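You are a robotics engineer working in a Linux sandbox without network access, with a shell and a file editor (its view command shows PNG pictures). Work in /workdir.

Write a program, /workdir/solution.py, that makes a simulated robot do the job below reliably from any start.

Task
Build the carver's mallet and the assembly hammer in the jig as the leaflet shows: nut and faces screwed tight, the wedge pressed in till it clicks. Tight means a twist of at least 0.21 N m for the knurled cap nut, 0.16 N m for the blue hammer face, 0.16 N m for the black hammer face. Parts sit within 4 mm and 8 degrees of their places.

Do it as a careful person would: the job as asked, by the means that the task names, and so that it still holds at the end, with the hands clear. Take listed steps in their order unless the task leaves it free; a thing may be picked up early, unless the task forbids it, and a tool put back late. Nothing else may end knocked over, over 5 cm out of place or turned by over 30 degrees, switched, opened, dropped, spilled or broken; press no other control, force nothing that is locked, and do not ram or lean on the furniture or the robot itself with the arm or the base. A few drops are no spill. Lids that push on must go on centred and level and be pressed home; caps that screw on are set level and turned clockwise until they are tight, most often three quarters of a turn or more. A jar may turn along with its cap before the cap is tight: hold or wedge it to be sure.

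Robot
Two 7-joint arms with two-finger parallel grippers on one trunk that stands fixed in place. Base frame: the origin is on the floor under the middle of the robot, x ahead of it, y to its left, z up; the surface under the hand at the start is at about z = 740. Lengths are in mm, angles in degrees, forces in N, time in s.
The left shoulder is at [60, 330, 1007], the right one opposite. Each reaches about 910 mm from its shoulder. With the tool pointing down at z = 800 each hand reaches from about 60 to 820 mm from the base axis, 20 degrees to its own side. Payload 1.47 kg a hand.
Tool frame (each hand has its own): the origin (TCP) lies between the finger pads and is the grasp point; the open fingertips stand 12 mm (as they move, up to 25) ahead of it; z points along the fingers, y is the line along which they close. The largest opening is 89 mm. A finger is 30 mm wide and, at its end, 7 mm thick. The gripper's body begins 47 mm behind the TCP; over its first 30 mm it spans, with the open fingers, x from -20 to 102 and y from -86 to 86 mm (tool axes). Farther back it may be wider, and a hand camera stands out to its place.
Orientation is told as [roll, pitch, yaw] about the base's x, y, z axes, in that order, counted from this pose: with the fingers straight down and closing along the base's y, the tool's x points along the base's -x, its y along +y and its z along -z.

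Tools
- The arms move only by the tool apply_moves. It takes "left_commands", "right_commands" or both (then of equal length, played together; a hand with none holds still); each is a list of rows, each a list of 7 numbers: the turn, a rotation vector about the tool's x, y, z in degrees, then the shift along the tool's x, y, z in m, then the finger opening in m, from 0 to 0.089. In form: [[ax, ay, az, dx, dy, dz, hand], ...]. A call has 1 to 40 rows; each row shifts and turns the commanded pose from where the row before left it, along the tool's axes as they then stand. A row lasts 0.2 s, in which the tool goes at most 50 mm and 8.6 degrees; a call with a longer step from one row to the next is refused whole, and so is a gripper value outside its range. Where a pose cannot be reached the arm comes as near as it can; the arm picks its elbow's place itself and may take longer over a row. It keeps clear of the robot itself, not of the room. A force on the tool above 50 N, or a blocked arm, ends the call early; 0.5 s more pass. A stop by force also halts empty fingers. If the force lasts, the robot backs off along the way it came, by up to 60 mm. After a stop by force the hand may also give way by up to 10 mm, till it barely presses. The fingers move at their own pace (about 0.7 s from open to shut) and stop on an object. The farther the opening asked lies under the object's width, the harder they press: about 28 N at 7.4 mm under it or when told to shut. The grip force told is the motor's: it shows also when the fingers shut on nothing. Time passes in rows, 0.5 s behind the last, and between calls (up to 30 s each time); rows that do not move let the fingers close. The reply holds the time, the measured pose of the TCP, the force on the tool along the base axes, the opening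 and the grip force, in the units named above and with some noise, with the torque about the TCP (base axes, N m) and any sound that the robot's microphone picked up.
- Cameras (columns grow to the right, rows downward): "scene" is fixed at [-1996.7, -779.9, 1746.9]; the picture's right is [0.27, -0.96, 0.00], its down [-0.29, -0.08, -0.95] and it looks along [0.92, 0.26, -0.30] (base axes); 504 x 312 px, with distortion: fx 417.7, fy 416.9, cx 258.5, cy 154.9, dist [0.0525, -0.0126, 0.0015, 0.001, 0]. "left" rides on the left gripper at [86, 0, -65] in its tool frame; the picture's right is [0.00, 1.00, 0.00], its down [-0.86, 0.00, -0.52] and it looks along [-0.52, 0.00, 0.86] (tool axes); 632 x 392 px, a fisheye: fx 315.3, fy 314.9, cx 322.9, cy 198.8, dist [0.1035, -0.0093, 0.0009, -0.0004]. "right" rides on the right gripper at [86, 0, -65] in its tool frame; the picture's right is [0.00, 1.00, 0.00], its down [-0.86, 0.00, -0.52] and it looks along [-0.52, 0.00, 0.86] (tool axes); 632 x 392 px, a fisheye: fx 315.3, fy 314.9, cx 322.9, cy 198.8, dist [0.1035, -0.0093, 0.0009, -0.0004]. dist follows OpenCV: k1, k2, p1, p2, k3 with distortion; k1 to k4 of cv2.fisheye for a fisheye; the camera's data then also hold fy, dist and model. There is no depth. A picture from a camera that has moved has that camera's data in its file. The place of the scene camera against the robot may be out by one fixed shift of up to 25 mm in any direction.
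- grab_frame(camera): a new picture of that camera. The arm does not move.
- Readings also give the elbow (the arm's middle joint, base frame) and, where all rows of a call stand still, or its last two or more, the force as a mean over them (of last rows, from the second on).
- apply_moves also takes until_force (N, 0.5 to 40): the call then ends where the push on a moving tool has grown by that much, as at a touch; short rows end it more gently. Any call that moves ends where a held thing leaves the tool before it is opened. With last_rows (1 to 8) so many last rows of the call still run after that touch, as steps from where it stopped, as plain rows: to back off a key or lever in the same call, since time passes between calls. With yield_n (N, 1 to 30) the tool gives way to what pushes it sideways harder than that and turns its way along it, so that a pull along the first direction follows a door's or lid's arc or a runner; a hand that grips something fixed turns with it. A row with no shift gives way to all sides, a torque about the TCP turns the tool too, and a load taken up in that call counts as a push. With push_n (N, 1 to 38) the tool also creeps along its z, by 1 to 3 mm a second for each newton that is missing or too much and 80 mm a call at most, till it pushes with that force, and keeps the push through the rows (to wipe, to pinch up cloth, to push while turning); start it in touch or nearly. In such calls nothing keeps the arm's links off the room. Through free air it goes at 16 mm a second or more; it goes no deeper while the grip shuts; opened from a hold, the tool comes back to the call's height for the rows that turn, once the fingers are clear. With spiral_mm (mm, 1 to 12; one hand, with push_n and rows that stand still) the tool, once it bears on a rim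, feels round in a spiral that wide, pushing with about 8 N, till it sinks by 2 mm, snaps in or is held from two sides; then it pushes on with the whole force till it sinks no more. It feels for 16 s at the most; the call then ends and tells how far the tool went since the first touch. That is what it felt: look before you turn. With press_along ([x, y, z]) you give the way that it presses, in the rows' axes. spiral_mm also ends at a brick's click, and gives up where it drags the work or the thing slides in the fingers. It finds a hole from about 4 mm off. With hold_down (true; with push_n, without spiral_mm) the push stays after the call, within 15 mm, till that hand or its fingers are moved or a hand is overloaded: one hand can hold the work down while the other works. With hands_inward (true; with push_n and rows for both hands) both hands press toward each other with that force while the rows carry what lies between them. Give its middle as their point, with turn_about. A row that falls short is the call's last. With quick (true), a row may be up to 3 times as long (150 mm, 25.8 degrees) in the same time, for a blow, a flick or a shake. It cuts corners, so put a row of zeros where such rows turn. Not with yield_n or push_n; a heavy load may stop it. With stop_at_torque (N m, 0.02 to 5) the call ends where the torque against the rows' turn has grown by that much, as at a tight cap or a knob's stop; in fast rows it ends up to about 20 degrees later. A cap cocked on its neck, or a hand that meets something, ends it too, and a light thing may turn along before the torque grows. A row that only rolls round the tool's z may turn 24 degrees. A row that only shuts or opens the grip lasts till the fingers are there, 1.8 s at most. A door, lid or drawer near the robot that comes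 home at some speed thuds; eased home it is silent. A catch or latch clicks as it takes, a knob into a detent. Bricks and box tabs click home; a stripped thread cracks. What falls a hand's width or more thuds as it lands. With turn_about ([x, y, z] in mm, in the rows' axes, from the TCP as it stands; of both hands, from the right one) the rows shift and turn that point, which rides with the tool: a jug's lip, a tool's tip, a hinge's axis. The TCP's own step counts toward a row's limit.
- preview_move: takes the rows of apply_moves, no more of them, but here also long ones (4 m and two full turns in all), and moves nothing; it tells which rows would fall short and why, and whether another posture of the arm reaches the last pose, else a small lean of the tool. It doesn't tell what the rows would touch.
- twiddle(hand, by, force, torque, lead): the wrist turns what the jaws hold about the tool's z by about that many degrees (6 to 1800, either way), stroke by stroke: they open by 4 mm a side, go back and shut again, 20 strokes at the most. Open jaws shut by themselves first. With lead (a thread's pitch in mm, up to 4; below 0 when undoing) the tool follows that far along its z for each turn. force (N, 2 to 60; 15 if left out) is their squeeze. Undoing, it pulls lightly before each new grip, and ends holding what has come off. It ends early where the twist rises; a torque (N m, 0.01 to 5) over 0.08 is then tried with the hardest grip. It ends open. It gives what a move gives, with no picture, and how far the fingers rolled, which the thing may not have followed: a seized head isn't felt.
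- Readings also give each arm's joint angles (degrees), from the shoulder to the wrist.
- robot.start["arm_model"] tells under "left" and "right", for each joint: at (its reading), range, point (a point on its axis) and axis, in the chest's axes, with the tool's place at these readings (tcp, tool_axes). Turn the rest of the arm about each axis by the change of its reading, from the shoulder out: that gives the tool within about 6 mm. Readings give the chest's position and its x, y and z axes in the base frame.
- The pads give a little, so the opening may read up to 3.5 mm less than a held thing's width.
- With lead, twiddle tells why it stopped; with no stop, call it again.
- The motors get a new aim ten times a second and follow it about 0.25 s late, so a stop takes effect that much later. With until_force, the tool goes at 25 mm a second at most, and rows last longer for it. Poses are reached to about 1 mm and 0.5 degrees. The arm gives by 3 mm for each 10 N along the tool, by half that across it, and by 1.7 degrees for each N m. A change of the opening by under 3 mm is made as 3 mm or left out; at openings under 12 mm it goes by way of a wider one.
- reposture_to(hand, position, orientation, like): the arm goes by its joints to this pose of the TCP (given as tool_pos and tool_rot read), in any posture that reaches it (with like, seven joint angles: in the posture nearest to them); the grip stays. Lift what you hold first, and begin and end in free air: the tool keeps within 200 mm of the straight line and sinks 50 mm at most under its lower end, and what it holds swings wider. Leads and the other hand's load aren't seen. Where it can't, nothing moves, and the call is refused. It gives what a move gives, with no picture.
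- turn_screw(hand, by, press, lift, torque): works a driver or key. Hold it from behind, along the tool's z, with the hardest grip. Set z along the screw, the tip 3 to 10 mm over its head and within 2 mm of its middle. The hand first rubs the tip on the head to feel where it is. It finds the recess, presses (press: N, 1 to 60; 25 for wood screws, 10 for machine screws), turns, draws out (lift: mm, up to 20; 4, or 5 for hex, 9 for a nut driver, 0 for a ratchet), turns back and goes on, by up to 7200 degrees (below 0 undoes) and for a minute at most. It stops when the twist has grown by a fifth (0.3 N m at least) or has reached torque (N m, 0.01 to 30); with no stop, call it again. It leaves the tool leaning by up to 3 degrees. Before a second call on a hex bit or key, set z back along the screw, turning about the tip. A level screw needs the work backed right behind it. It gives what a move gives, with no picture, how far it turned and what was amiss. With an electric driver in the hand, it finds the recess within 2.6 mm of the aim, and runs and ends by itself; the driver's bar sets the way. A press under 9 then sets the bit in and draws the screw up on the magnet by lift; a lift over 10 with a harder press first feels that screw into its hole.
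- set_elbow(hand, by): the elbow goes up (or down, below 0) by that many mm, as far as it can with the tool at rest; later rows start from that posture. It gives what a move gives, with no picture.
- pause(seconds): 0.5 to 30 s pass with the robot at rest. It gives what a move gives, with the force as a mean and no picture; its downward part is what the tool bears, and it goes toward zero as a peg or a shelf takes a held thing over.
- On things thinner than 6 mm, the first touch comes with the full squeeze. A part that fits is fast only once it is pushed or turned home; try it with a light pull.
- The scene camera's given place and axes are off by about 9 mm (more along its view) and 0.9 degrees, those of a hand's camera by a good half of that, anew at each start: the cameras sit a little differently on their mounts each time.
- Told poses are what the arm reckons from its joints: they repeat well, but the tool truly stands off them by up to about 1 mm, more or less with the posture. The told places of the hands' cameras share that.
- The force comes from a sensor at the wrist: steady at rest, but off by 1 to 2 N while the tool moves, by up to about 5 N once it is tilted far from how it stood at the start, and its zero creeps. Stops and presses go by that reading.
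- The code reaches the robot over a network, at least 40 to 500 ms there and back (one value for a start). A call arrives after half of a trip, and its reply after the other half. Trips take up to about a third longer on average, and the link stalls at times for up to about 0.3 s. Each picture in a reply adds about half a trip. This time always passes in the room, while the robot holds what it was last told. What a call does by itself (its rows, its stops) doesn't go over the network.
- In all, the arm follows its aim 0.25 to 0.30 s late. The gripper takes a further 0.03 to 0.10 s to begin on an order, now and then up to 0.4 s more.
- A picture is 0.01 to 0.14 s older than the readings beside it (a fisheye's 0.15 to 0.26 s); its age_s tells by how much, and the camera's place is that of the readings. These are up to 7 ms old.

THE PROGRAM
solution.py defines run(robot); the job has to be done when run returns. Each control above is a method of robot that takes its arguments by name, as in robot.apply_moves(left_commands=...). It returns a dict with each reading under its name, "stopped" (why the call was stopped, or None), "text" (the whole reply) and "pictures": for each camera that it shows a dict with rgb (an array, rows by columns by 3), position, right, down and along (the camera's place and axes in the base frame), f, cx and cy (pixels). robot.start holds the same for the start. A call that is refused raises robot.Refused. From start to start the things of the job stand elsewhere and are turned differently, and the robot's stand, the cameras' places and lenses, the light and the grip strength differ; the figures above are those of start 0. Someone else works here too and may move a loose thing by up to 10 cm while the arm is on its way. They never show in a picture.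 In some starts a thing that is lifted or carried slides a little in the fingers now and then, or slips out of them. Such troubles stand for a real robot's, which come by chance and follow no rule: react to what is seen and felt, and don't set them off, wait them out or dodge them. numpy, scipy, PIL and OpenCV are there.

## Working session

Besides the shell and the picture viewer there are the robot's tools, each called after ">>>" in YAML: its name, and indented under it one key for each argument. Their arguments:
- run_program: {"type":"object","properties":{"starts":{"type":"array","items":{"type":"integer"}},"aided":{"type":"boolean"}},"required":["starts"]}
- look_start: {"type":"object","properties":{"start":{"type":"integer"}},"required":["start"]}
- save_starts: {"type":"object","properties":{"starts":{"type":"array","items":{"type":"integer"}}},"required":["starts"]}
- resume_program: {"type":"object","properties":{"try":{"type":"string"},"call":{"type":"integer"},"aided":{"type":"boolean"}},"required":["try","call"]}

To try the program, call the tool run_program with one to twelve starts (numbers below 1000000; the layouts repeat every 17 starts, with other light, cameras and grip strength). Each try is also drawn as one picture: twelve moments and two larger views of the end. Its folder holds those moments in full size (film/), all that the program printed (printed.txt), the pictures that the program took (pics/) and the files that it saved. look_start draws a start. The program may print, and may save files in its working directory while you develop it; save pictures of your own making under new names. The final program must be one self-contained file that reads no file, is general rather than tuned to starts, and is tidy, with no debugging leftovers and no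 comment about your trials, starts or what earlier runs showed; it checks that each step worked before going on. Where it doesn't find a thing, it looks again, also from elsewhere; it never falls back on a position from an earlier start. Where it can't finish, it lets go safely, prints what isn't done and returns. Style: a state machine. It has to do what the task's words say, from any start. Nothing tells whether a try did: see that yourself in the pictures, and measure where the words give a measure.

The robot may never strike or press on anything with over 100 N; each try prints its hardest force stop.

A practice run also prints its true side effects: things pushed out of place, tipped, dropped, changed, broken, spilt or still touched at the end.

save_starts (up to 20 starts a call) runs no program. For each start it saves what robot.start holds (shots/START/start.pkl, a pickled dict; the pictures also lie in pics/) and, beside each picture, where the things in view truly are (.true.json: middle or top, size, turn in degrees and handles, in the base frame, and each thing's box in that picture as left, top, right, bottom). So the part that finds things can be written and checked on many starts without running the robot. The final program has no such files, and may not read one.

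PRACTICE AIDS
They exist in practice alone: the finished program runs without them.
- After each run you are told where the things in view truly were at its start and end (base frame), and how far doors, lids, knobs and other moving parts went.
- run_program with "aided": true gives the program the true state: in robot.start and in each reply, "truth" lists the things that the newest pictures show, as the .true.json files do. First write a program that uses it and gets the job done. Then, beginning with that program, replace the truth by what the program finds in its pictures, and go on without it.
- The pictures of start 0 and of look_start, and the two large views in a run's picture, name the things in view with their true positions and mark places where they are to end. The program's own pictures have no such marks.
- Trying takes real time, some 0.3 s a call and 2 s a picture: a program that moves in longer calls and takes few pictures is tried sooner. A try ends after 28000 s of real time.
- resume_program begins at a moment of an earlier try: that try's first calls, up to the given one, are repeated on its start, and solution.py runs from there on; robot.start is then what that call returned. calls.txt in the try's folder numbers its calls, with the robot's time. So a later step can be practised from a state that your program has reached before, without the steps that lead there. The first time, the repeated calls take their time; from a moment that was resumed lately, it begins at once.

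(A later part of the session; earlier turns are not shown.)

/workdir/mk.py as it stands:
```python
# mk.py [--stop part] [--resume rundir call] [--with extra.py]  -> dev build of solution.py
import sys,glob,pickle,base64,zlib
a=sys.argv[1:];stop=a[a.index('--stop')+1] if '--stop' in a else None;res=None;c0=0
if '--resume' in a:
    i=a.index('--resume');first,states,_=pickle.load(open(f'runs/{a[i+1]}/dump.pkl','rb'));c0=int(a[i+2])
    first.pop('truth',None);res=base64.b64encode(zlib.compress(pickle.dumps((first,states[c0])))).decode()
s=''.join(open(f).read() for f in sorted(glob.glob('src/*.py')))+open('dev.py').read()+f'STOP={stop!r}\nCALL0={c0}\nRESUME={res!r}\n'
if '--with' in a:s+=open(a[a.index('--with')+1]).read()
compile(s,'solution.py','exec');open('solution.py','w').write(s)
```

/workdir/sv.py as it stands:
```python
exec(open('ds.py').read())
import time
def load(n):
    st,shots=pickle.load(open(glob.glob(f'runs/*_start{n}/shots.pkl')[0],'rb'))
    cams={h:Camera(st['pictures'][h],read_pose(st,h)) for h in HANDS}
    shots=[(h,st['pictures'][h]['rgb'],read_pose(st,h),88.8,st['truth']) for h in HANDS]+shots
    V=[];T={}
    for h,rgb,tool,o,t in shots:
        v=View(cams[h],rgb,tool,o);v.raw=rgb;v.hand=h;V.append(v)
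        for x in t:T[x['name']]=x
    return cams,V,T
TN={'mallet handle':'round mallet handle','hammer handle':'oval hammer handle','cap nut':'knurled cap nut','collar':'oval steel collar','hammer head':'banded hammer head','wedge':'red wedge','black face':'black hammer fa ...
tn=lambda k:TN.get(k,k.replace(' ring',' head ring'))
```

```bash
cd /workdir && cat src/80_job.py
```

```text
# --------------------------------------------------------------------- job

class Job:
    """The state machine: each state is a method that returns the next one."""

    SURVEY_POSES = ((440, 420, 10), (600, 420, 38), (600, 130, 38), (440, 130, 10))
    JIG_VIEWS = (((0, 55), (40, 55), (-40, 55), (0, 40)), ((100, 0), (70, 15)), ((-100, 0), (-70, 15)))
    PATIENCE = 7

    def __init__(self, robot):
        self.link = Link(robot)
        self.arms = left, right = [Arm(self.link, hand) for hand in HANDS]
        left.other, right.other = right, left
        self.first_views = {arm: [View(arm.camera, robot.start["pictures"][arm.hand]["rgb"], arm.pose, arm.opening)]
                            for arm in self.arms}
        self.bench = Bench(self.arms)
        self.errand = None
        self.setbacks = 0

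    def run(self):
        state = self.survey
        while state:
            try:
                state = state()
            except Setback as setback:
                print(f"Setback: {setback}.")
                self.setbacks += 1
                state = self.recover if self.setbacks < self.PATIENCE + 4 else self.give_up

    # ---- helpers

    def park(self, arm):
        arm.travel(arm.home, self.bench.room())

    def look_from(self, arm, poses):
        """A list with the view from the first of these poses that the arm can take; empty if there is none."""
        room = self.bench.room()
        if arm.asked < arm.WIDE_OPEN and room.clearance(carry_balls(arm.pose, hand_balls(arm.WIDE_OPEN)))[0] > 5:
            arm.grip(arm.WIDE_OPEN)
        for pose in poses:
            route = arm.route([pose], arm.WIDE_OPEN, room)
            if route and room.clearance(arm.sweep(route[1], arm.WIDE_OPEN)) > 15:
                self.park(arm.other)
                arm.travel(route[1][0], room)
                return [arm.look(arm.WIDE_OPEN)]
        return []

    def look_at(self, arm, point, distance, choices):
        """Like look_from; the choices are (yaw against the way from the shoulder, tilt)."""
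        ahead = heading(point - arm.chain.shoulder)
        return self.look_from(arm, [arm.facing(point, distance, ahead + yaw, tilt) for yaw, tilt in choices])

    def scan(self, arm):
        """Views of the arm's half of the table, from other places after each setback."""
        aside = turn(Z, 137 * self.setbacks)[:3, 0] * 50 * bool(self.setbacks)
        poses = [moved(aimed(0, tilt), aside + (x, y * arm.side, self.bench.table + 300))
                 for x, y, tilt in self.SURVEY_POSES]
        return [view for pose in poses for view in self.look_from(arm, [pose, moved(pose, 50 * Z)])]

    def holds_part(self):
        arm, width = self.errand.arm, self.errand.fetch.grip.width
        return arm.asked < width and -6 < arm.opening - width < 6

    def check_hold(self):
        if not self.holds_part():
            raise Setback(f"the {self.errand.part.name} is not in the fingers")

    def sight_load(self):
        """Sees how the part lies in the fingers; returns whether it is still fit to go in."""
        arm, part, grip = self.errand.arm, self.errand.part, self.errand.fetch.grip
        view = arm.look()
        self.check_hold()
        pads, believed = arm.pose @ shift(*grip.point), arm.pose @ arm.load_pose
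        best, support = believed, 0.0
        for x, z, pitch in sorted(itertools.product((0, -5, 5), (0, -5, 5), (0, -10, 10)), key=length):
            if support < 0.68:
                seed = pads @ nudge((x, 0, z, 0, pitch, 0)) @ inverse(pads) @ believed
                trial = fit([view], part.shape, seed, (2, 0.3, 2, 0.5, 3, 0.5), (10, 6, 4, 3, 2), frame=pads)
                best, support = max((best, support), trial, key=lambda result: result[1])
        slide = inverse(pads) @ best @ inverse(believed) @ pads
        note("in hand", place(slide), rotvec(slide), support)
        if support > 0.5 and (length(place(slide)) > 2.5 or length(rotvec(slide)) > 3.5):
            note("SLID")
            arm.load_pose = inverse(arm.pose) @ best
        return True

    def depth(self):
        """Where the part in the hand is against its seat."""
        arm, part = self.errand.arm, self.errand.part
        return place(inverse(self.errand.bring.pose) @ arm.pose @ arm.load_pose)

    # ---- states

    def survey(self):
        """Finds the jig, sets each camera right by it, and finds all the rest."""
        bench, views, jigs = self.bench, {}, {}
        for arm in self.arms:
            views[arm] = self.scan(arm)
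            chart = Chart(views[arm], bench.table)
            if bench.leaflet.pose is None:
                bench.leaflet.pose = chart.leaflet(bench.leaflet)
            bench.jig.pose = chart.jig(bench.jig)
            if bench.jig.pose is None:
                raise Setback("the jig is not in sight")
            for choices in self.JIG_VIEWS:
                views[arm] += self.look_at(arm, place(bench.jig.pose), 250, choices)
            views[arm] += self.first_views.pop(arm, [])
            jigs[arm], support = calibrate(views[arm], bench.jig.shape, bench.jig.pose)
            note("calibrated", arm.hand, place(jigs[arm]), rotvec(jigs[arm]), support, arm.camera.correction)
            if support < 0.7:
                arm.camera.correction *= 0
                raise Setback(f"the {arm.hand} camera does not make out the jig")
        bench.jig.pose = blend(*jigs.values(), 0.5)
        bench.table = bench.jig.pose[2, 3]
        for arm in self.arms:
            arm.offset = place(jigs[arm]) - place(bench.jig.pose)
            for view in views[arm]:
                view.tool = moved(view.tool, -arm.offset)
        bench.take_stock(sum(views.values(), []))
        bench.rests = [(rest_shape(), shift(*place(part.pose)[:2], bench.table) @ turn(Z, heading(part.pose[:3, 2])))
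                       for part in bench.parts[:2] if part.pose is not None]
        return self.choose

    def search(self):
        """Looks for missing parts: under the hand that had the last errand, then all over the table."""
        def outlooks():
            arm = self.errand.arm if self.errand else self.arms[1]
            if self.errand:
                below = np.r_[place(arm.pose)[:2], self.bench.table]
                yield [view for yaw in (-50, 50) for view in self.look_at(
                    arm, below, 280, [(share * yaw, tilt) for share in (1, 0.4, 2, 3) for tilt in (20, 40, 0)])]
            yield self.scan(arm)
            yield self.scan(arm.other)

        views = []
        for more in outlooks():
            views += more
            if views:
                self.bench.take_stock(views)
            if not self.bench.missing:
                return self.choose
        raise Setback(f"the {self.bench.missing[0].name} is not in sight")

    def choose(self):
        """Plans the next errand. A part that the growing tools would wall in is moved out first."""
        bench = self.bench
        if not bench.to_do:
            return self.finish
        if bench.missing:
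            return self.search
        walled_in = [part for part in bench.to_do if not bench.stays_in_reach(part)]
        self.errand = bench.errand((walled_in or bench.to_do)[0])
        return self.approach

    def approach(self):
        arm, part, fetch = self.errand.arm, self.errand.part, self.errand.fetch
        self.park(arm.other)
        arm.travel(fetch.posture, self.bench.room())
        pose, support = part.refit([arm.look(fetch.opening)], part.pose, (8, 5, 3, 2))
        note("seen", place(pose) - place(part.pose), support)
        part.pose = pose if support > self.bench.SEEN else None
        if part.pose is None:
            raise Setback(f"the {part.name} is not where it was")
        return self.take

    def take(self):
        arm, part, fetch = self.errand.arm, self.errand.part, self.errand.fetch
        pose, part.pose = part.turned_like(part.pose, fetch.pose), None
        tool = pose @ fetch.grip.pose
        arm.go_in(Z)
        if arm.glide(moved(tool, 45 * Z), tool, speed=25, until_force=6):
            if length(place(arm.pose) - place(tool)) > 3:
                raise Setback(f"the fingers met something on the way to the {part.name}")
            arm.glide(moved(arm.pose, 1.5 * Z))
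        arm.grip(fetch.grip.width - 10)
        self.check_hold()
        off_pads = place(inverse(arm.pose) @ tool) * (1, 0, 1)
        arm.load, arm.load_pose = part, moved(inverse(fetch.grip.pose), off_pads)
        arm.back_out()
        self.check_hold()
        return self.bring

    def bring(self):
        arm, bring = self.errand.arm, self.errand.bring
        arm.travel(bring.posture, self.bench.room())
        if not self.sight_load() and self.errand.to_seat:
            raise Setback(f"the {self.errand.part.name} has slid in the fingers")
        return self.put_down if not self.errand.to_seat else self.steady if bring.helper else self.insert

    def put_down(self):
        arm, part, bring = self.errand.arm, self.errand.part, self.errand.bring
        tool = bring.pose @ inverse(arm.load_pose)
        arm.go_in(Z)
        arm.glide(moved(tool, 40 * Z), moved(tool, -1.5 * Z), speed=25, until_force=3)
        self.check_hold()
        arm.grip(bring.opening)
        arm.load, part.pose = None, bring.pose
        arm.back_out()
        return self.choose if self.setbacks < self.PATIENCE else self.give_up

    def steady(self):
        """The other hand holds the thing that the part screws onto."""
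        arm, base, hold = self.errand.arm.other, self.errand.part.seat.base, self.errand.bring.helper
        arm.travel(hold.posture, self.bench.room())
        view = arm.look(hold.opening)
        handle = base if base.seat.base is self.bench.jig else base.seat.base
        others = [(part.shape, part.pose) for part in self.bench.done if part is not base]
        pose, support = fit([view], base.shape, base.pose, (0.3, 0.3, 0.3, 1, 1, 2), (20, 10, 5, 3, 2), others, handle.pose)
        note("lean", base.middle(pose) - base.middle(base.pose), rotvec(pose @ inverse(base.pose)), support)
        tool = hold.pose @ hold.grip.pose
        arm.go_in(-tool[:3, 2])
        if arm.glide(tool, speed=25, until_force=6):
            raise Setback(f"the fingers met something on the way to the {base.name}")
        arm.grip(hold.grip.width - 10)
        if abs(arm.opening - hold.grip.width) > 5:
            raise Setback(f"the {base.name} is not in the fingers")
        return self.insert

    def insert(self):
        """Feels the part into its seat, or onto the start of its thread."""
        arm, part, bring = self.errand.arm, self.errand.part, self.errand.bring

        def tool(x, y, rise):
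            return bring.pose @ shift(x, y, rise) @ inverse(arm.load_pose)

        deep_enough = part.seat.travel - 1 if part.seat.twist else bring.short + 4
        start = (0, 0, part.seat.travel + 8)
        arm.go_in(bring.pose[:3, 2])
        for attempt in range(9):
            arm.glide(tool(*start))
            arm.glide(tool(*start[:2], bring.short or -6), speed=25, until_force=8, yield_n=2)
            self.check_hold()
            x, y, rise = self.depth()
            note("left to go", self.depth())
            if rise < deep_enough:
                return self.screw if part.seat.twist else self.let_go
            start = (x, y, rise + 3) if attempt < 2 else carry(turn(Z, 60 * attempt), (1.8, 0, rise + 3))
        self.bench.failures[arm, bring.grip] += 1
        raise Setback(f"the {part.name} does not go in")

    def screw(self):
        """Turns the part clockwise, stroke by stroke, till the twist that the wrist feels is well over tight."""
        arm, part, bring = self.errand.arm, self.errand.part, self.errand.bring
        x, y, rise = self.depth()
        axis, aim, turned = bring.pose @ shift(x, y), 1.6 * part.seat.twist, 0.0

        def arc(start, end, rise):
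            return [axis @ turn(Z, -angle) @ shift(z=rise) @ inverse(arm.load_pose)
                    for angle in np.linspace(start, end, int(abs(end - start) / 6.5) + 2)[1:]]

        def angle():
            return -heading((inverse(axis) @ arm.pose @ arm.load_pose @ turn(Z, 100))[:, 0]) + 100

        for stroke in range(int(3600 / bring.stroke)):
            arm.glide(*arc(0, 0, rise - 1.5), *arc(0, bring.stroke - 5, rise - 1.5), stop_at_torque=aim)
            if stroke == 0 and not arm.glide(moved(arm.pose, 6 * axis[:3, 2]), speed=10, until_force=4):
                raise Setback(f"the thread of the {part.name} has not caught")
            turned += angle()
            if angle() < bring.stroke - 8:
                arm.glide(*arc(angle(), angle() + 5, rise - 1.5))
                loaded = arm.twist(axis)
                arm.grip(bring.opening)
                twist = loaded - arm.twist(axis)
                note("twist", twist, "turned", turned, "aim", aim)
                if twist > 1.35 * part.seat.twist:
                    return self.let_go
                aim += 0.04
            else:
                arm.grip(bring.opening)
            rise = 2.5
            arm.glide(*arc(angle(), 0, rise))
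            arm.grip(bring.grip.width - 10)
            self.check_hold()
        print(f"The {part.name} does not get tight.")
        return self.give_up

    def let_go(self):
        arm, part, bring = self.errand.arm, self.errand.part, self.errand.bring
        arm.grip(bring.opening)
        arm.load, arm.way_out, part.pose = None, None, self.bench.seat_pose(part)
        self.bench.done.append(part)
        self.setbacks = 0
        arm.glide(arm.pose @ shift(z=-self.bench.BACK_OFF))
        note("look", arm.look() and "")
        if bring.helper:
            arm.other.grip(bring.helper.opening)
            arm.other.back_out()
            note("look", arm.other.look() and "")
        return self.press if part.seat.clicks else self.choose

    def press(self):
        """Pushes the wedge home with the shut fingertips."""
        arm, part = self.errand.arm, self.errand.part
        top = carry(part.pose, np.max(part.shape.corners()[:, 2]) * Z)
        tool = shift(*top) @ aimed(0, 0) @ shift(z=-fingertip(0))
        arm.travel(arm.route([moved(tool, 50 * Z)], 0, self.bench.room())[1][0], self.bench.room())
        arm.grip(0)
        arm.go_in(Z)
        arm.glide(moved(tool, 20 * Z), moved(tool, -3 * Z), speed=25, until_force=3)
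        note("touch", place(arm.pose) - place(tool))
        arm.glide(moved(arm.pose, -20 * Z), speed=5, until_force=32)
        note("pressed", place(arm.pose) - place(tool))
        arm.back_out()
        return self.choose

    def recover(self):
        """Frees the hands after a setback. A part that is still held goes back to where it came from."""
        if not len(self.bench.bare):
            return self.survey if self.setbacks < self.PATIENCE else self.give_up
        for arm in self.arms:
            if arm.load and not self.holds_part():
                arm.load = None
            if arm.way_out and not arm.load and arm.opening < arm.asked + 15:
                arm.grip(arm.asked + 20)
            arm.back_out()
        if any(arm.load for arm in self.arms):
            self.park(self.errand.arm.other)
            self.errand = replace(self.errand, bring=self.errand.fetch, to_seat=False)
            return self.bring
        return self.choose if self.setbacks < self.PATIENCE else self.give_up

    def give_up(self):
        print("Not done:", ", ".join(part.name for part in self.bench.to_do))

    def finish(self):
        for arm in self.arms:
            self.park(arm)


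def run(robot):
    Job(robot).run()
```

```bash
cd /workdir && python3 mk.py && cat lg.sh sm.sh ed.py dv.py && ls runs | tail -5 && df -h . | tail -1
```

```text
#!/bin/bash
# lg.sh rundir from-regex [to-regex] [width]
sed -n "/$2/,/${3:-ZZZZ}/p" runs/$1/log.txt | sed -E "s/\((left|right) hand\): the force on the tool changed by as much as was asked.*/FORCE/; s/; the commanded pose.*//; s/'//g; s/ +/ /g; s/until_force/uf/; s/stopped in row/STOP/" | cut -c1-${4:-170}
#!/bin/bash
# one line per errand
awk '/^== approach/{printf "\n%s %s %s %s:", $3,$4,$5,$(NF-5)} /^   #/{sub(/^   # /,""); gsub(/ +/," "); printf " | %s", $0} /REFUSED/{printf " REF"} /sound|heard/{printf " SOUND"}' runs/$1/log.txt | cut -c1-${2:-330}; echo
def sub(f,*pairs):
    s=open(f).read()
    for a,b in pairs:
        if isinstance(a,tuple): i=s.index(a[0]);j=s.index(a[1],i);s=s[:i]+b+s[j:]
        else:
            assert a in s,(f,a);s=s.replace(a,b)
    open(f,'w').write(s)
# views of a dev run
exec(open('sv.py').read())
def views(run):
    first,ST,VV=pickle.load(open(f'runs/{run}/dump.pkl','rb'));out=[]
    last=ST[max(ST)]
    cams={h:Camera(first['pictures'][h],read_pose(first,h)) for h in HANDS}
    for h,a in zip(HANDS,last['arms']):cams[h].correction=a[0]
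    for d in VV:
        i=HANDS.index(d['hand']);v=View(cams[d['hand']],d['rgb'],moved(d['tool'],d['state']['arms'][i][1]-last['arms'][i][1]),d['opening']);v.raw=d['rgb'];v.d=d;v.tag=d['tag'];v.hand=d['hand'];v.call=d['call']
        v.truth={t['name']:t for t in d['truth'] or []};v.poses=d['state']['poses'];v.load_pose=d['state']['arms'][i][4];out.append(v)
    return out
B=Bench([]);P={t.name:t for t in (B.jig,B.leaflet,B.block,*B.parts)}
def sheet(f,ims,n=3):
    ims=list(ims);save(f,[ims[k:k+n] for k in range(0,len(ims),n)])
def lab(im,t):
    im=np.ascontiguousarray(im);cv2.putText(im,str(t),(4,14),0,.45,(255,255,255),1,cv2.LINE_AA);return im
012_start7
013_start4
014_start4
015_start4
016_start4
/dev/vda        252G  2.2G   80G   3% /
```

>>> run_program:
  starts: [3,4,7,12]
  aided: true

```text
start 3: the program ran to its end; ended at 610 s after 389 calls; force stops 0; side effects: none; picture: runs/017_start3/film.png
truly, at the start (base frame, mm): round mallet handle middle [528.0, 186.0, 770.0], turned -85.0 degrees; brass cone middle [463.0, 471.0, 747.0], turned -102.0 degrees; brown head ring middle [636.0, 318.0, 746.0], turned -3.0 degrees; cream head ring middle [740.0, 354.0, 749.0], turned 68.0 degrees; red head ring middle [687.0, 490.0, 745.0], turned -147.0 degrees; yellow head ring middle [552.0, 376.0, 749.0], turned -16.0 degrees; black head ring middle [711.0, 186.0, 745.0], turned -80.0 degrees; orange head ring middle [477.0, 289.0, 748.0], turned -73.0 degrees; brass disc middle [402.0, 86.0, 744.0], turned -17.0 degrees; oval hammer handle middle [625.0, -182.0, 767.0], turned -103.0 degrees; oval steel collar middle [471.0, 72.0, 746.0], turned -121.0 degrees; banded hammer head middle [565.0, -338.0, 762.0], turned 21.0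 degrees; knurled cap nut middle [438.0, -72.0, 750.0], turned -59.0 degrees; red wedge middle [462.0, -206.0, 747.0], turned -14.0 degrees; blue hammer face middle [815.0, -129.0, 752.0], turned 21.0 degrees; black hammer face middle [793.0, -213.0, 752.0], turned -121.0 degrees
truly, at the end (base frame, mm): round mallet handle middle [670.0, 70.0, 869.0], turned 156.0 degrees; brass cone middle [670.0, 70.0, 877.0], turned -87.0 degrees; brown head ring middle [670.0, 70.0, 890.0], turned -18.0 degrees; cream head ring middle [670.0, 70.0, 905.0], turned 37.0 degrees; oval hammer handle middle [575.0, -70.0, 870.0], turned -88.0 degrees; oval steel collar middle [471.0, 72.0, 746.0], turned -121.0 degrees; banded hammer head middle [565.0, -338.0, 762.0], turned 21.0 degrees; knurled cap nut middle [438.0, -73.0, 750.0], turned -59.0 degrees; red wedge middle [462.0, -206.0, 747.0], turned -14.0 degrees; blue hammer face middle [815.0, -129.0, 752.0], turned 21.0 degrees; black hammer face middle [793.0, -213.0, 752.0], turned -121.0 degrees; hammer rest middle [617.0, -180.0, 753.0], turned -103.0 degrees; slotted block middle [470.0, -300.0, 752.0], turned -90.0 degrees; mallet rest middle [513.0, 184.0, 754.0], turned -84.0 degrees
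Setback: reposture_to was refused: it found no way there; nothing moved.
Setback: reposture_to was refused: it found no way there; nothing moved.
Setback: reposture_to was refused: it found no way there; nothing moved.
Setback: reposture_to was refused: it found no way there; nothing moved.
Setback: reposture_to was refused: it found no way there; nothing moved.
Setback: reposture_to was refused: it found no way there; nothing moved.
Setback: reposture_to was refused: it found no way there; nothing moved.
Not done: cap nut, collar, hammer head, wedge, black face, blue face

start 4: the program ran to its end; ended at 717 s after 355 calls; force stops 0; side effects: mallet grip is still touched; mallet nut is still touched; picture: runs/017_start4/film.png
truly, at the start (base frame, mm): round mallet handle middle [522.0, 180.0, 770.0], turned -91.0 degrees; brass cone middle [463.0, 363.0, 747.0], turned -113.0 degrees; brown head ring middle [362.0, 159.0, 746.0], turned 15.0 degrees; cream head ring middle [559.0, 506.0, 749.0], turned -112.0 degrees; red head ring middle [688.0, 197.0, 745.0], turned 68.0 degrees; yellow head ring middle [574.0, 289.0, 749.0], turned 59.0 degrees; black head ring middle [736.0, -8.0, 745.0], turned -11.0 degrees; orange head ring middle [347.0, 281.0, 748.0], turned -4.0 degrees; brass disc middle [372.0, 11.0, 744.0], turned -16.0 degrees; oval hammer handle middle [552.0, -185.0, 767.0], turned -81.0 degrees; oval steel collar middle [388.0, -87.0, 746.0], turned -135.0 degrees; banded hammer head middle [521.0, -367.0, 762.0], turned 12.0 degrees; knurled cap nut middle [421.0, 75.0, 750.0], turned 94.0 degrees; red wedge middle [717.0, -116.0, 747.0], turned 115.0 degrees; blue hammer face middle [425.0, -398.0, 752.0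], turned -132.0 degrees; black hammer face middle [743.0, -281.0, 752.0], turned -128.0 degrees
truly, at the end (base frame, mm): round mallet handle middle [621.0, 72.0, 870.0], turned 119.0 degrees; brass cone middle [621.0, 73.0, 877.0], turned 58.0 degrees; brown head ring middle [621.0, 72.0, 890.0], turned -82.0 degrees; cream head ring middle [621.0, 72.0, 905.0], turned 180.0 degrees; red head ring middle [621.0, 73.0, 919.0], turned 15.0 degrees; yellow head ring middle [621.0, 73.0, 933.0], turned 6.0 degrees; black head ring middle [621.0, 74.0, 947.0], turned 11.0 degrees; orange head ring middle [621.0, 73.0, 960.0], turned 3.0 degrees; brass disc middle [622.0, 74.0, 972.0], turned -85.0 degrees; oval hammer handle middle [525.0, -70.0, 870.0], turned -89.0 degrees; oval steel collar middle [388.0, -87.0, 746.0], turned -135.0 degrees; banded hammer head middle [521.0, -367.0, 762.0], turned 12.0 degrees; knurled cap nut middle [621.0, 74.0, 986.0], turned 131.0 degrees; red wedge middle [717.0, -116.0, 747.0], turned 115.0 degrees; blue hammer face middle [425.0, -398.0, 752.0], turned -132.0 degrees; black hammer face middle [743.0, -281.0, 752.0], turned -128.0 degrees
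Setback: the orange ring is not in the fingers.
The cap nut does not get tight.
Not done: cap nut, collar, hammer head, wedge, black face, blue face

start 7: the program ran to its end; ended at 693 s after 341 calls; force stops 0; side effects: mallet grip is still touched; mallet nut is still touched; picture: runs/017_start7/film.png
truly, at the start (base frame, mm): round mallet handle middle [384.0, 129.0, 770.0], turned -87.0 degrees; brass cone middle [332.0, 268.0, 747.0], turned 164.0 degrees; brown head ring middle [364.0, 453.0, 746.0], turned 4.0 degrees; cream head ring middle [672.0, 32.0, 749.0], turned -109.0 degrees; red head ring middle [256.0, 263.0, 745.0], turned -110.0 degrees; yellow head ring middle [620.0, 118.0, 749.0], turned 158.0 degrees; black head ring middle [457.0, 239.0, 745.0], turned -74.0 degrees; orange head ring middle [535.0, 356.0, 748.0], turned -15.0 degrees; brass disc middle [321.0, 46.0, 744.0], turned 77.0 degrees; oval hammer handle middle [433.0, -214.0, 767.0], turned -92.0 degrees; oval steel collar middle [277.0, -276.0, 746.0], turned 22.0 degrees; banded hammer head middle [437.0, -359.0, 762.0], turned 30.0 degrees; knurled cap nut middle [314.0, -40.0, 750.0], turned -115.0 degrees; red wedge middle [358.0, -290.0, 747.0], turned 59.0 degrees; blue hammer face middle [532.0, -470.0, 752.0], turned 96.0 degrees; black hammer face middle [564.0, -280.0, 752.0], turned -90.0 degrees
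truly, at the end (base frame, mm): round mallet handle middle [520.0, 20.0, 870.0], turned 52.0 degrees; brass cone middle [520.0, 20.0, 877.0], turned -90.0 degrees; brown head ring middle [521.0, 20.0, 890.0], turned 78.0 degrees; cream head ring middle [520.0, 20.0, 905.0], turned 85.0 degrees; red head ring middle [521.0, 20.0, 919.0], turned 130.0 degrees; yellow head ring middle [521.0, 20.0, 933.0], turned 83.0 degrees; black head ring middle [521.0, 20.0, 947.0], turned -104.0 degrees; orange head ring middle [521.0, 20.0, 960.0], turned -91.0 degrees; brass disc middle [521.0, 19.0, 972.0], turned -44.0 degrees; oval hammer handle middle [425.0, -120.0, 870.0], turned 92.0 degrees; oval steel collar middle [277.0, -276.0, 746.0], turned 22.0 degrees; banded hammer head middle [437.0, -359.0, 762.0], turned 30.0 degrees; knurled cap nut middle [521.0, 20.0, 986.0], turned -116.0 degrees; red wedge middle [358.0, -290.0, 747.0], turned 59.0 degrees; blue hammer face middle [532.0, -470.0, 752.0], turned 96.0 degrees; black hammer face middle [564.0, -280.0, 752.0], turned -90.0 degrees
The cap nut does not get tight.
Not done: cap nut, collar, hammer head, wedge, black face, blue face

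start 12: the program ran to its end; ended at 803 s after 398 calls; force stops 0; side effects: mallet grip is still touched; mallet nut is still touched; picture: runs/017_start12/film.png
truly, at the start (base frame, mm): round mallet handle middle [572.0, 75.0, 770.0], turned -79.0 degrees; brass cone middle [750.0, 44.0, 747.0], turned -8.0 degrees; brown head ring middle [613.0, 366.0, 746.0], turned -122.0 degrees; cream head ring middle [790.0, -33.0, 749.0], turned 3.0 degrees; red head ring middle [573.0, 268.0, 745.0], turned -94.0 degrees; yellow head ring middle [597.0, 169.0, 749.0], turned -178.0 degrees; black head ring middle [660.0, 252.0, 745.0], turned -21.0 degrees; orange head ring middle [748.0, 296.0, 748.0], turned 165.0 degrees; brass disc middle [449.0, -81.0, 744.0], turned -36.0 degrees; oval hammer handle middle [604.0, -262.0, 767.0], turned -92.0 degrees; oval steel collar middle [741.0, -461.0, 746.0], turned 7.0 degrees; banded hammer head middle [587.0, -390.0, 762.0], turned 38.0 degrees; knurled cap nut middle [428.0, 186.0, 750.0], turned 52.0 degrees; red wedge middle [787.0, -330.0, 747.0], turned 96.0 degrees; blue hammer face middle [498.0, -524.0, 752.0], turned 173.0 degrees; black hammer face middle [675.0, -359.0, 752.0], turned -88.0 degrees
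truly, at the end (base frame, mm): round mallet handle middle [671.0, -29.0, 870.0], turned 105.0 degrees; brass cone middle [671.0, -29.0, 877.0], turned -149.0 degrees; brown head ring middle [671.0, -29.0, 890.0], turned 22.0 degrees; orange head ring middle [671.0, -29.0, 960.0], turned -51.0 degrees; brass disc middle [672.0, -29.0, 972.0], turned 153.0 degrees; oval steel collar middle [741.0, -461.0, 746.0], turned 7.0 degrees; banded hammer head middle [587.0, -390.0, 762.0], turned 38.0 degrees; knurled cap nut middle [672.0, -29.0, 986.0], turned 88.0 degrees; red wedge middle [787.0, -330.0, 747.0], turned 96.0 degrees; blue hammer face middle [498.0, -524.0, 752.0], turned 173.0 degrees; black hammer face middle [675.0, -359.0, 752.0], turned -88.0 degrees; mallet rest middle [558.0, 70.0, 754.0], turned -79.0 degrees; hammer rest middle [596.0, -262.0, 753.0], turned -92.0 degrees; slotted block middle [470.0, -400.0, 752.0], turned -90.0 degrees; leaflet middle [944.0, 248.0, 873.0], turned -97.0 degrees
The cap nut does not get tight.
Not done: cap nut, collar, hammer head, wedge, black face, blue face
```

```bash
cd /workdir && ./lg.sh 017_start4 '== steady cap' ZZZ 190 | head -60; ./lg.sh 017_start4 '== steady cap' ZZZ 190 | tail -30; echo; ./lg.sh 017_start3 '== approach cap' ZZZ 190 | head -50
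```

```text
== steady cap nut left tilt 0 after call 262 cpu 19
263 418.1 repos r [636.0, 10.0, 858.9] F [-0.9, 2.1, -1.9] M [0.04, -0.01, -0.08] o 36.0 0.1 q [10 50 5 76 61 72 58]
264 419.1 apply r 1 [636.9, 8.4, 859.1] F [-0.7, 2.1, -1.7] M [0.01, 0.0, -0.06] o 51.9 0.0 
265 pic right view 49
 # lean [0.25 0.31 0.54] [-0.14 0.12 0. ] 0.413
266 422.4 apply r 12 {uf: 6} [623.5, 55.7, 832.5] F [-0.8, 1.8, -1.8] M [0.05, -0.01, -0.08] o 51.9 0.1 q [14 53 7 76 62 66 58]
267 423.6 apply r 1 [623.4, 55.6, 832.5] F [-1.2, 1.6, -1.5] M [0.04, -0.01, -0.08] o 30.0 27.7 
== insert cap nut left tilt 0 after call 267 cpu 19
268 424.4 apply l 1 [619.5, 69.8, 1023.1] F [-0.5, 0.1, -0.8] M [-0.01, -0.1, 0.02] o 32.1 27.2 
269 425.9 apply l 6 {uf: 8, yield_n: 2} [620.9, 70.0, 1012.1] F [-0.7, 0.0, 0.0] M [-0.01, -0.13, 0.04] o 32.1 27.4 q [ 44 33 -29 68 16 83 92] STOP 5 FORCE
 # left to go [-0.39 -0.8 8.91]
== screw cap nut left tilt 0 after call 269 cpu 19
270 433.0 apply l 32 {stop_at_torque: 0.336} [620.4, 69.6, 1011.4] F [-1.5, -0.2, 2.6] M [-0.05, -0.12, 0.05] o 32.1 28.3 q [ 24 30 1 69 0 81 -95]
271 434.3 apply l 3 {uf: 4} [620.8, 69.7, 1011.5] F [-1.0, 0.0, -1.6] M [-0.02, -0.01, 0.02] o 32.1 27.7 STOP 3 FORCE
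272 435.3 apply l 1 [620.8, 69.7, 1011.6] F [-0.5, 0.1, -0.1] M [-0.02, -0.07, 0.02] o 41.2 0.1 
273 441.9 apply l 30 [620.4, 69.5, 1005.3] F [-0.5, 0.0, 0.3] M [-0.01, -0.09, 0.02] o 41.2 0.1 q [ 44 32 -28 70 15 81 92]
274 442.9 apply l 1 [620.4, 69.5, 1005.4] F [-0.4, 0.0, 0.2] M [-0.02, -0.09, 0.04] o 31.6 25.5 
275 450.0 apply l 32 {stop_at_torque: 0.336} [621.3, 70.5, 1004.6] F [-0.4, 0.5, 0.0] M [-0.08, -0.07, 0.04] o 31.6 25.7 q [ 23 30 3 70 -1 80 -94]
276 451.0 apply l 1 [621.3, 70.4, 1004.5] F [-0.5, 0.3, 0.0] M [-0.06, -0.07, 0.02] o 41.2 0.1 
277 457.6 apply l 30 [620.5, 69.3, 1005.7] F [-0.4, 0.2, 0.0] M [-0.04, -0.05, 0.02] o 41.2 0.1 q [ 43 32 -27 70 14 81 92]
278 458.8 apply l 1 [620.4, 69.4, 1005.8] F [-0.6, 0.3, 0.4] M [-0.04, -0.02, 0.03] o 31.6 27.1 
279 465.8 apply l 32 {stop_at_torque: 0.336} [621.3, 69.8, 1004.9] F [-0.8, 0.3, 2.7] M [-0.05, -0.05, 0.06] o 31.6 27.3 q [ 22 30 3 70 -2 80 -94]
280 466.9 apply l 1 [621.3, 70.0, 1004.1] F [-0.3, 0.2, 0.0] M [-0.04, -0.06, 0.02] o 40.7 0.1 
281 473.5 apply l 30 [620.3, 68.9, 1005.8] F [-0.1, 0.0, 0.2] M [-0.01, 0.0, 0.02] o 40.7 0.1 q [ 43 32 -26 70 14 81 93]
282 474.5 apply l 1 [620.4, 69.0, 1005.7] F [-0.1, 0.1, 0.5] M [-0.03, 0.02, 0.03] o 31.6 25.0 
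283 481.5 apply l 32 {stop_at_torque: 0.336} [621.0, 70.4, 1004.8] F [-0.4, 0.6, 2.6] M [0.04, -0.09, 0.05] o 31.6 25.0 q [ 24 30 1 70 -1 80 -95]
284 482.5 apply l 1 [621.0, 70.4, 1004.1] F [-0.4, 0.0, 0.1] M [0.0, -0.05, 0.03] o 41.2 0.1 
285 489.3 apply l 31 [620.9, 68.4, 1006.2] F [-0.6, 0.1, 0.3] M [-0.03, -0.1, 0.02] o 41.2 0.0 q [ 44 33 -28 69 15 82 92]
286 490.3 apply l 1 [620.9, 68.5, 1006.1] F [-0.7, 0.1, 0.2] M [0.0, -0.07, 0.03] o 31.6 25.5 
287 497.4 apply l 32 {stop_at_torque: 0.336} [620.9, 70.7, 1005.1] F [0.1, 0.4, 2.6] M [-0.05, -0.02, 0.05] o 31.6 25.6 q [ 23 30 2 70 -1 80 -95]
288 498.4 apply l 1 [620.9, 70.6, 1004.2] F [-0.6, 0.2, 0.1] M [-0.03, -0.08, 0.01] o 41.2 0.0 
289 505.2 apply l 31 [620.8, 68.9, 1005.4] F [-0.4, 0.1, -0.2] M [-0.04, -0.05, 0.01] o 41.2 0.0 q [ 43 32 -27 70 14 81 92]
290 506.2 apply l 1 [620.7, 68.9, 1005.5] F [-0.7, 0.2, 0.3] M [-0.05, -0.04, 0.02] o 31.6 27.3 
291 513.2 apply l 32 {stop_at_torque: 0.336} [621.3, 70.6, 1004.6] F [-0.3, 0.7, 3.1] M [-0.01, 0.02, 0.04] o 31.6 27.0 q [ 23 30 3 70 -2 80 -94]
292 514.2 apply l 1 [621.1, 70.4, 1003.7] F [-0.4, 0.3, 0.0] M [-0.06, -0.05, 0.02] o 41.2 0.1 
293 521.0 apply l 31 [620.7, 68.4, 1006.7] F [-0.5, 0.0, 0.3] M [-0.02, -0.08, 0.01] o 41.2 0.0 q [ 43 32 -27 70 14 81 93]
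294 522.1 apply l 1 [620.3, 69.3, 1005.9] F [-0.5, 0.5, 0.2] M [-0.05, -0.06, 0.02] o 31.6 25.3 
295 529.1 apply l 32 {stop_at_torque: 0.336} [620.9, 69.7, 1005.2] F [-0.8, 0.9, 3.1] M [-0.04, -0.06, 0.04] o 31.6 25.2 q [ 22 30 4 69 -2 81 -94]
296 530.1 apply l 1 [620.9, 69.7, 1003.9] F [-0.5, 0.5, 0.1] M [-0.08, -0.07, 0.01] o 41.2 0.1 
297 537.0 apply l 31 [620.9, 69.2, 1006.0] F [-0.4, 0.0, 0.0] M [-0.01, -0.06, 0.0] o 41.2 0.0 q [ 42 32 -26 70 14 81 93]
298 538.2 apply l 1 [620.6, 68.9, 1006.9] F [-0.8, 0.3, 0.5] M [-0.08, -0.03, 0.01] o 31.6 25.7 
299 545.2 apply l 32 {stop_at_torque: 0.336} [621.2, 70.3, 1005.9] F [-0.4, 1.0, 3.0] M [0.01, -0.07, 0.05] o 31.6 26.1 q [ 21 30 5 70 -2 80 -94]
300 546.2 apply l 1 [620.9, 70.4, 1003.4] F [-0.5, 0.2, -0.1] M [-0.05, -0.08, 0.02] o 41.2 0.1 
301 552.8 apply l 30 [620.5, 69.0, 1005.8] F [-0.6, 0.3, 0.0] M [-0.05, -0.08, 0.01] o 41.2 0.1 q [ 44 32 -28 70 15 82 92]
302 553.8 apply l 1 [620.5, 69.1, 1005.9] F [-0.9, 0.2, 0.2] M [-0.02, -0.1, 0.04] o 31.6 27.4 
303 560.9 apply l 32 {stop_at_torque: 0.336} [621.7, 70.1, 1005.2] F [-0.5, 0.4, 2.9] M [-0.1, -0.03, 0.04] o 31.6 26.8 q [ 23 30 2 70 -1 80 -94]
304 561.9 apply l 1 [621.5, 69.5, 1004.0] F [-0.5, 0.3, 0.1] M [-0.05, -0.09, 0.0] o 41.2 0.0 
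305 568.5 apply l 30 [620.3, 69.4, 1005.9] F [-0.7, 0.2, 0.1] M [-0.05, -0.1, 0.0] o 41.2 0.1 q [ 43 32 -28 70 15 81 92]
306 569.5 apply l 1 [620.4, 69.8, 1005.6] F [-0.3, 0.2, 0.1] M [-0.06, -0.06, -0.01] o 31.6 25.2 
307 576.5 apply l 32 {stop_at_torque: 0.336} [621.2, 69.7, 1004.9] F [-0.7, 0.5, 2.8] M [-0.04, -0.02, 0.04] o 31.6 24.8 q [ 23 30 3 69 -2 81 -94]
308 577.5 apply l 1 [621.1, 69.9, 1004.0] F [-0.3, 0.2, -0.1] M [-0.05, -0.04, 0.02] o 41.2 0.0 
309 584.3 apply l 31 [620.7, 69.4, 1006.0] F [-0.2, 0.3, -0.2] M [-0.05, -0.05, 0.01] o 41.2 0.0 q [ 42 32 -26 70 14 81 92]
310 585.3 apply l 1 [620.5, 69.2, 1006.2] F [-0.6, 0.3, 0.1] M [-0.02, -0.03, 0.01] o 31.6 26.2 
311 592.4 apply l 32 {stop_at_torque: 0.336} [621.6, 69.7, 1005.4] F [-0.6, 1.2, 2.9] M [0.04, 0.0, 0.07] o 31.6 25.7 q [ 22 30 4 70 -2 80 -94]
312 593.4 apply l 1 [620.8, 69.5, 1003.9] F [-0.5, 0.2, 0.2] M [-0.04, -0.07, 0.0] o 41.2 0.2 
313 600.2 apply l 31 [620.8, 69.3, 1005.7] F [-0.5, 0.2, -0.1] M [-0.05, -0.08, 0.01] o 41.2 0.1 q [ 42 32 -26 70 14 81 93]
314 601.2 apply l 1 [620.7, 69.3, 1005.8] F [-1.0, 0.2, 0.5] M [0.01, -0.03, 0.0] o 31.6 27.3 
315 608.2 apply l 32 {stop_at_torque: 0.336} [620.7, 70.3, 1004.6] F [-0.7, 0.7, 0.1] M [-0.02, -0.05, 0.27] o 32.1 27.5 q [ 22 30 4 70 -2 80 -93]
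316 609.2 apply l 1 [620.7, 70.2, 1004.6] F [-0.4, 0.3, 0.1] M [-0.07, -0.07, 0.0] o 41.2 0.1 
317 615.9 apply l 30 [620.7, 68.5, 1006.0] F [-0.4, 0.7, 0.1] M [-0.12, -0.07, 0.0] o 41.2 0.1 q [ 42 32 -26 70 13 81 93]
314 601.2 apply l 1 [620.7, 69.3, 1005.8] F [-1.0, 0.2, 0.5] M [0.01, -0.03, 0.0] o 31.6 27.3 
315 608.2 apply l 32 {stop_at_torque: 0.336} [620.7, 70.3, 1004.6] F [-0.7, 0.7, 0.1] M [-0.02, -0.05, 0.27] o 32.1 27.5 q [ 22 30 4 70 -2 80 -93]
316 609.2 apply l 1 [620.7, 70.2, 1004.6] F [-0.4, 0.3, 0.1] M [-0.07, -0.07, 0.0] o 41.2 0.1 
317 615.9 apply l 30 [620.7, 68.5, 1006.0] F [-0.4, 0.7, 0.1] M [-0.12, -0.07, 0.0] o 41.2 0.1 q [ 42 32 -26 70 13 81 93]
318 616.9 apply l 1 [620.4, 69.4, 1005.9] F [-0.6, 0.2, 0.2] M [-0.05, -0.03, 0.06] o 32.1 25.2 
319 624.0 apply l 32 {stop_at_torque: 0.336} [621.3, 69.6, 1003.6] F [-2.5, 0.7, -0.1] M [-0.08, -0.03, 0.17] o 32.1 25.3 q [ 21 30 5 69 -2 80 -94]
320 625.0 apply l 1 [621.3, 69.3, 1003.6] F [-0.5, 0.4, 0.0] M [-0.08, -0.09, 0.0] o 40.7 0.0 
321 631.6 apply l 30 [621.0, 69.7, 1006.3] F [-0.4, 0.2, 0.2] M [-0.03, -0.07, 0.01] o 40.7 0.0 q [ 42 32 -25 70 13 81 93]
322 633.0 apply l 1 [620.6, 69.4, 1006.3] F [-1.4, 0.6, 0.7] M [-0.02, -0.03, -0.06] o 32.1 25.1 
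323 640.0 apply l 32 {stop_at_torque: 0.336} [620.9, 70.3, 1003.8] F [-2.3, 0.6, 0.1] M [-0.05, -0.06, 0.19] o 32.1 25.0 q [ 21 30 6 70 -3 80 -94]
324 641.0 apply l 1 [620.9, 70.1, 1003.9] F [-0.4, 0.0, 0.1] M [0.0, -0.07, 0.01] o 41.2 0.2 
325 647.8 apply l 31 [620.6, 68.9, 1005.1] F [-0.5, 0.4, 0.1] M [-0.07, -0.07, 0.01] o 41.2 0.0 q [ 42 32 -25 70 13 81 93]
326 648.9 apply l 1 [620.4, 68.9, 1005.4] F [-1.7, 0.7, 0.7] M [-0.04, -0.03, 0.02] o 32.1 25.4 
327 660.1 apply l 32 {stop_at_torque: 0.336} [621.4, 70.6, 1004.7] F [-1.8, 0.2, 1.5] M [-0.02, 0.02, 0.24] o 32.1 25.0 q [ 21 31 6 69 -3 81 -93]
328 661.1 apply l 1 [621.3, 70.5, 1004.2] F [-0.4, 0.2, 0.4] M [-0.05, -0.09, 0.0] o 41.2 0.1 
329 667.7 apply l 30 [620.9, 69.1, 1005.9] F [-0.5, 0.2, 0.2] M [-0.04, -0.08, 0.01] o 41.2 0.0 q [ 41 32 -24 70 13 81 93]
330 668.7 apply l 1 [620.5, 69.0, 1006.1] F [-1.6, 0.3, 0.6] M [-0.02, 0.0, 0.01] o 32.1 25.1 
331 676.5 apply l 32 {stop_at_torque: 0.336} [621.2, 70.6, 1004.2] F [-1.4, 0.7, 0.2] M [-0.03, -0.03, 0.26] o 32.1 25.0 q [ 20 30 6 70 -3 80 -93]
332 677.5 apply l 1 [621.1, 70.4, 1004.3] F [0.1, 0.0, 0.2] M [-0.02, 0.0, 0.0] o 41.2 0.0 
333 684.4 apply l 31 [621.1, 68.7, 1005.9] F [-0.2, 0.2, 0.1] M [-0.05, -0.03, -0.01] o 41.2 0.1 q [ 43 32 -27 70 14 81 92]
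334 685.4 apply l 1 [620.9, 68.8, 1005.9] F [-1.3, 0.8, 0.4] M [-0.06, 0.07, 0.01] o 32.1 27.6 
335 692.8 apply l 32 {stop_at_torque: 0.336} [621.2, 69.5, 1004.0] F [-2.1, 0.8, 0.1] M [-0.05, 0.03, 0.25] o 32.1 27.7 q [ 22 30 4 69 -2 81 -94]
336 693.8 apply l 1 [621.2, 69.5, 1003.4] F [-0.2, 0.4, 0.1] M [-0.08, -0.03, 0.0] o 41.2 0.1 
337 700.6 apply l 31 [620.6, 69.4, 1006.2] F [-0.3, 0.2, 0.2] M [-0.04, -0.05, 0.0] o 41.2 0.0 q [ 42 32 -26 69 14 82 93]
338 701.8 apply l 1 [620.4, 69.4, 1006.6] F [-1.1, 0.3, 0.4] M [0.01, -0.01, 0.05] o 32.1 27.3 
339 708.8 apply l 32 {stop_at_torque: 0.336} [620.6, 70.0, 1003.9] F [-2.9, 0.1, 0.2] M [-0.09, 0.0, 0.23] o 31.6 27.6 q [ 22 30 4 70 -2 80 -94]
340 709.8 apply l 1 [621.4, 70.0, 1003.6] F [-0.3, 0.0, 0.3] M [-0.02, -0.06, 0.01] o 41.2 0.0 
341 716.5 apply l 30 [619.9, 69.5, 1005.5] F [-0.1, 0.0, 0.3] M [-0.03, -0.02, 0.0] o 41.2 0.1 q [ 42 32 -26 70 13 81 93]
342 717.5 apply l 1 [619.9, 69.4, 1005.6] F [-1.6, 0.2, 0.7] M [-0.03, 0.12, 0.07] o 32.1 27.4 
== give_up cap nut left tilt 0 after call 342 cpu 20

== approach cap nut left tilt 25 after call 220 cpu 20
221 371.4 repos l [420.3, -54.9, 882.0] F [-0.2, 0.2, -0.2] M [-0.03, -0.05, -0.03] o 61.2 0.1 q [ 46 6 1 136 -4 14 6]
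222 372.5 repos l [439.4, -73.2, 828.5] F [-0.4, 0.2, -0.2] M [-0.04, -0.06, -0.01] o 61.2 0.0 q [ 46 17 0 132 -6 6 7]
223 373.8 apply l 1 [439.0, -73.8, 828.5] F [-0.2, 0.4, -0.3] M [-0.07, -0.04, -0.02] o 53.2 0.1 
224 pic left view 44
 # seen [-0.36 -0.24 0. ] 0.717
== take cap nut left tilt 25 after call 224 cpu 20
225 377.2 apply l 12 {uf: 6} [438.6, -73.3, 772.7] F [-0.2, 0.5, -0.4] M [-0.08, -0.05, -0.02] o 53.2 0.0 q [ 48 26 -2 131 -7 -2 8]
226 378.3 apply l 1 [438.5, -73.1, 772.7] F [-0.3, 0.7, -0.4] M [-0.05, -0.07, -0.01] o 32.0 25.5 
227 379.8 apply l 4 [438.5, -72.7, 827.8] F [-0.3, 0.2, -1.5] M [-0.04, -0.06, -0.01] o 32.0 24.9 q [ 46 17 0 132 -6 6 7]
== bring cap nut left tilt 25 after call 227 cpu 20
228 381.5 repos l [421.1, -54.9, 1043.1] F [-0.2, 0.3, -1.1] M [-0.01, -0.03, -0.01] o 32.0 25.4 q [ 43 -8 4 122 -1 41 2]
229 383.8 repos l [672.8, 70.8, 1050.0] F [-0.5, -0.3, -0.9] M [0.04, -0.07, -0.03] o 32.0 25.1 q [ 50 31 -30 72 -6 66 58]
230 385.0 pause l [672.5, 70.8, 1050.3] F [-0.6, 0.0, -0.8] M [0.01, -0.06, -0.03] o 32.0 25.4 
231 pic left view 45
 # in hand [-0.12 0.08 0.03] [0.16 1.79 0.07] 0.75
== steady cap nut left tilt 25 after call 231 cpu 20
231 reposture_to REFUSED it found no way there; nothing moved [ 58. 40. 3. 54. -62. 89. -86.]
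232 387.4 repos r [577.1, -336.1, 1133.8] F [0.6, 0.3, -0.2] M [-0.06, 0.05, -0.03] o 36.8 0.0 q [ 6 6 9 88 -32 88 -42]
232 reposture_to REFUSED it found no way there; nothing moved [ 58. 40. 3. 54. -62. 89. -86.]
232 reposture_to REFUSED it found no way there; nothing moved [ 35. 23. 2. 71. -47. 88. -64.]
233 389.8 repos r [616.6, -238.9, 1135.7] F [0.8, 0.5, 0.3] M [-0.06, 0.11, -0.09] o 36.8 0.2 q [ 23 14 3 80 -39 88 -54]
233 reposture_to REFUSED it found no way there; nothing moved [ 35. 23. 2. 71. -47. 88. -64.]
 # SETBACK reposture_to was refused: it found no way there; nothing moved
== recover cap nut left tilt 25 after call 233 cpu 20
234 392.8 repos r [331.0, -519.7, 1099.5] F [0.1, 0.0, -0.1] M [-0.01, 0.02, 0.0] o 36.8 0.2 q [-34 -28 -1 122 0 87 0]
== bring cap nut left tilt 25 after call 234 cpu 20
235 395.0 repos l [420.4, -55.6, 1042.8] F [-0.1, 0.4, -1.6] M [-0.07, -0.05, -0.02] o 32.0 25.2 q [ 46 -8 2 123 -2 40 3]
236 396.7 repos l [439.0, -73.7, 828.1] F [-0.4, 0.5, -1.2] M [-0.06, -0.07, -0.02] o 32.0 25.4 q [ 46 17 0 132 -7 6 8]
237 397.9 pause l [439.1, -73.6, 828.4] F [-0.4, 0.6, -1.3] M [-0.09, -0.07, -0.02] o 32.0 25.4 
238 pic left view 46
 # in hand [-0.83 0.21 0.63] [-0.1 0.97 -0.04] 0.765
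== put_down cap nut left tilt 25 after call 238 cpu 20
239 401.9 apply l 13 {uf: 3} [439.0, -73.5, 772.8] F [-0.5, 0.2, -0.1] M [-0.05, -0.06, -0.01] o 32.0 24.9 q [ 46 26 -1 131 -7 -2 8] STOP 13 FORCE
240 403.1 apply l 1 [439.0, -73.4, 772.7] F [-0.2, 0.3, -0.2] M [-0.04, -0.04, -0.01] o 53.2 0.1 
241 404.6 apply l 4 [438.6, -73.2, 828.2] F [-0.3, 0.4, -0.2] M [-0.06, -0.05, -0.02] o 53.2 0.0 q [ 44 17 2 132 -6 6 7]
== choose after call 241 cpu 20
== approach cap nut left tilt 25 after call 241 cpu 23
242 408.2 pause l [438.8, -73.4, 828.4] F [-0.2, 0.3, -0.4] M [-0.05, -0.06, -0.01] o 53.2 0.1 
243 pic left view 47
 # seen [-0.1 -0.81 0. ] 0.728
== take cap nut left tilt 25 after call 243 cpu 23
244 411.9 apply l 13 {uf: 6} [439.8, -74.1, 772.4] F [-0.3, 0.2, -0.2] M [-0.02, -0.05, -0.01] o 53.2 0.1 q [ 46 26 -1 131 -8 -1 9]
245 413.2 apply l 1 [439.3, -73.8, 772.3] F [-0.3, 0.5, -0.3] M [-0.05, -0.02, -0.02] o 32.0 28.1 
246 414.7 apply l 4 [438.4, -74.3, 828.3] F [-0.4, 0.4, -1.7] M [-0.08, -0.07, -0.01] o 32.0 28.0 q [ 44 17 2 131 -6 7 8]
== bring cap nut left tilt 25 after call 246 cpu 23
247 416.3 repos l [420.8, -57.0, 1043.2] F [-0.1, 0.1, -1.5] M [-0.03, -0.04, -0.01] o 32.0 28.5 q [ 42 -8 5 122 0 42 2]
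248 419.3 repos l [672.5, 71.5, 1050.2] F [-0.2, -0.1, -1.0] M [0.02, -0.03, -0.01] o 32.0 27.6 q [ 50 30 -30 73 -6 66 58]
249 420.5 pause l [672.6, 71.5, 1050.2] F [-0.5, 0.0, -0.9] M [0.01, -0.06, -0.02] o 32.0 27.5 
250 pic left view 48
```

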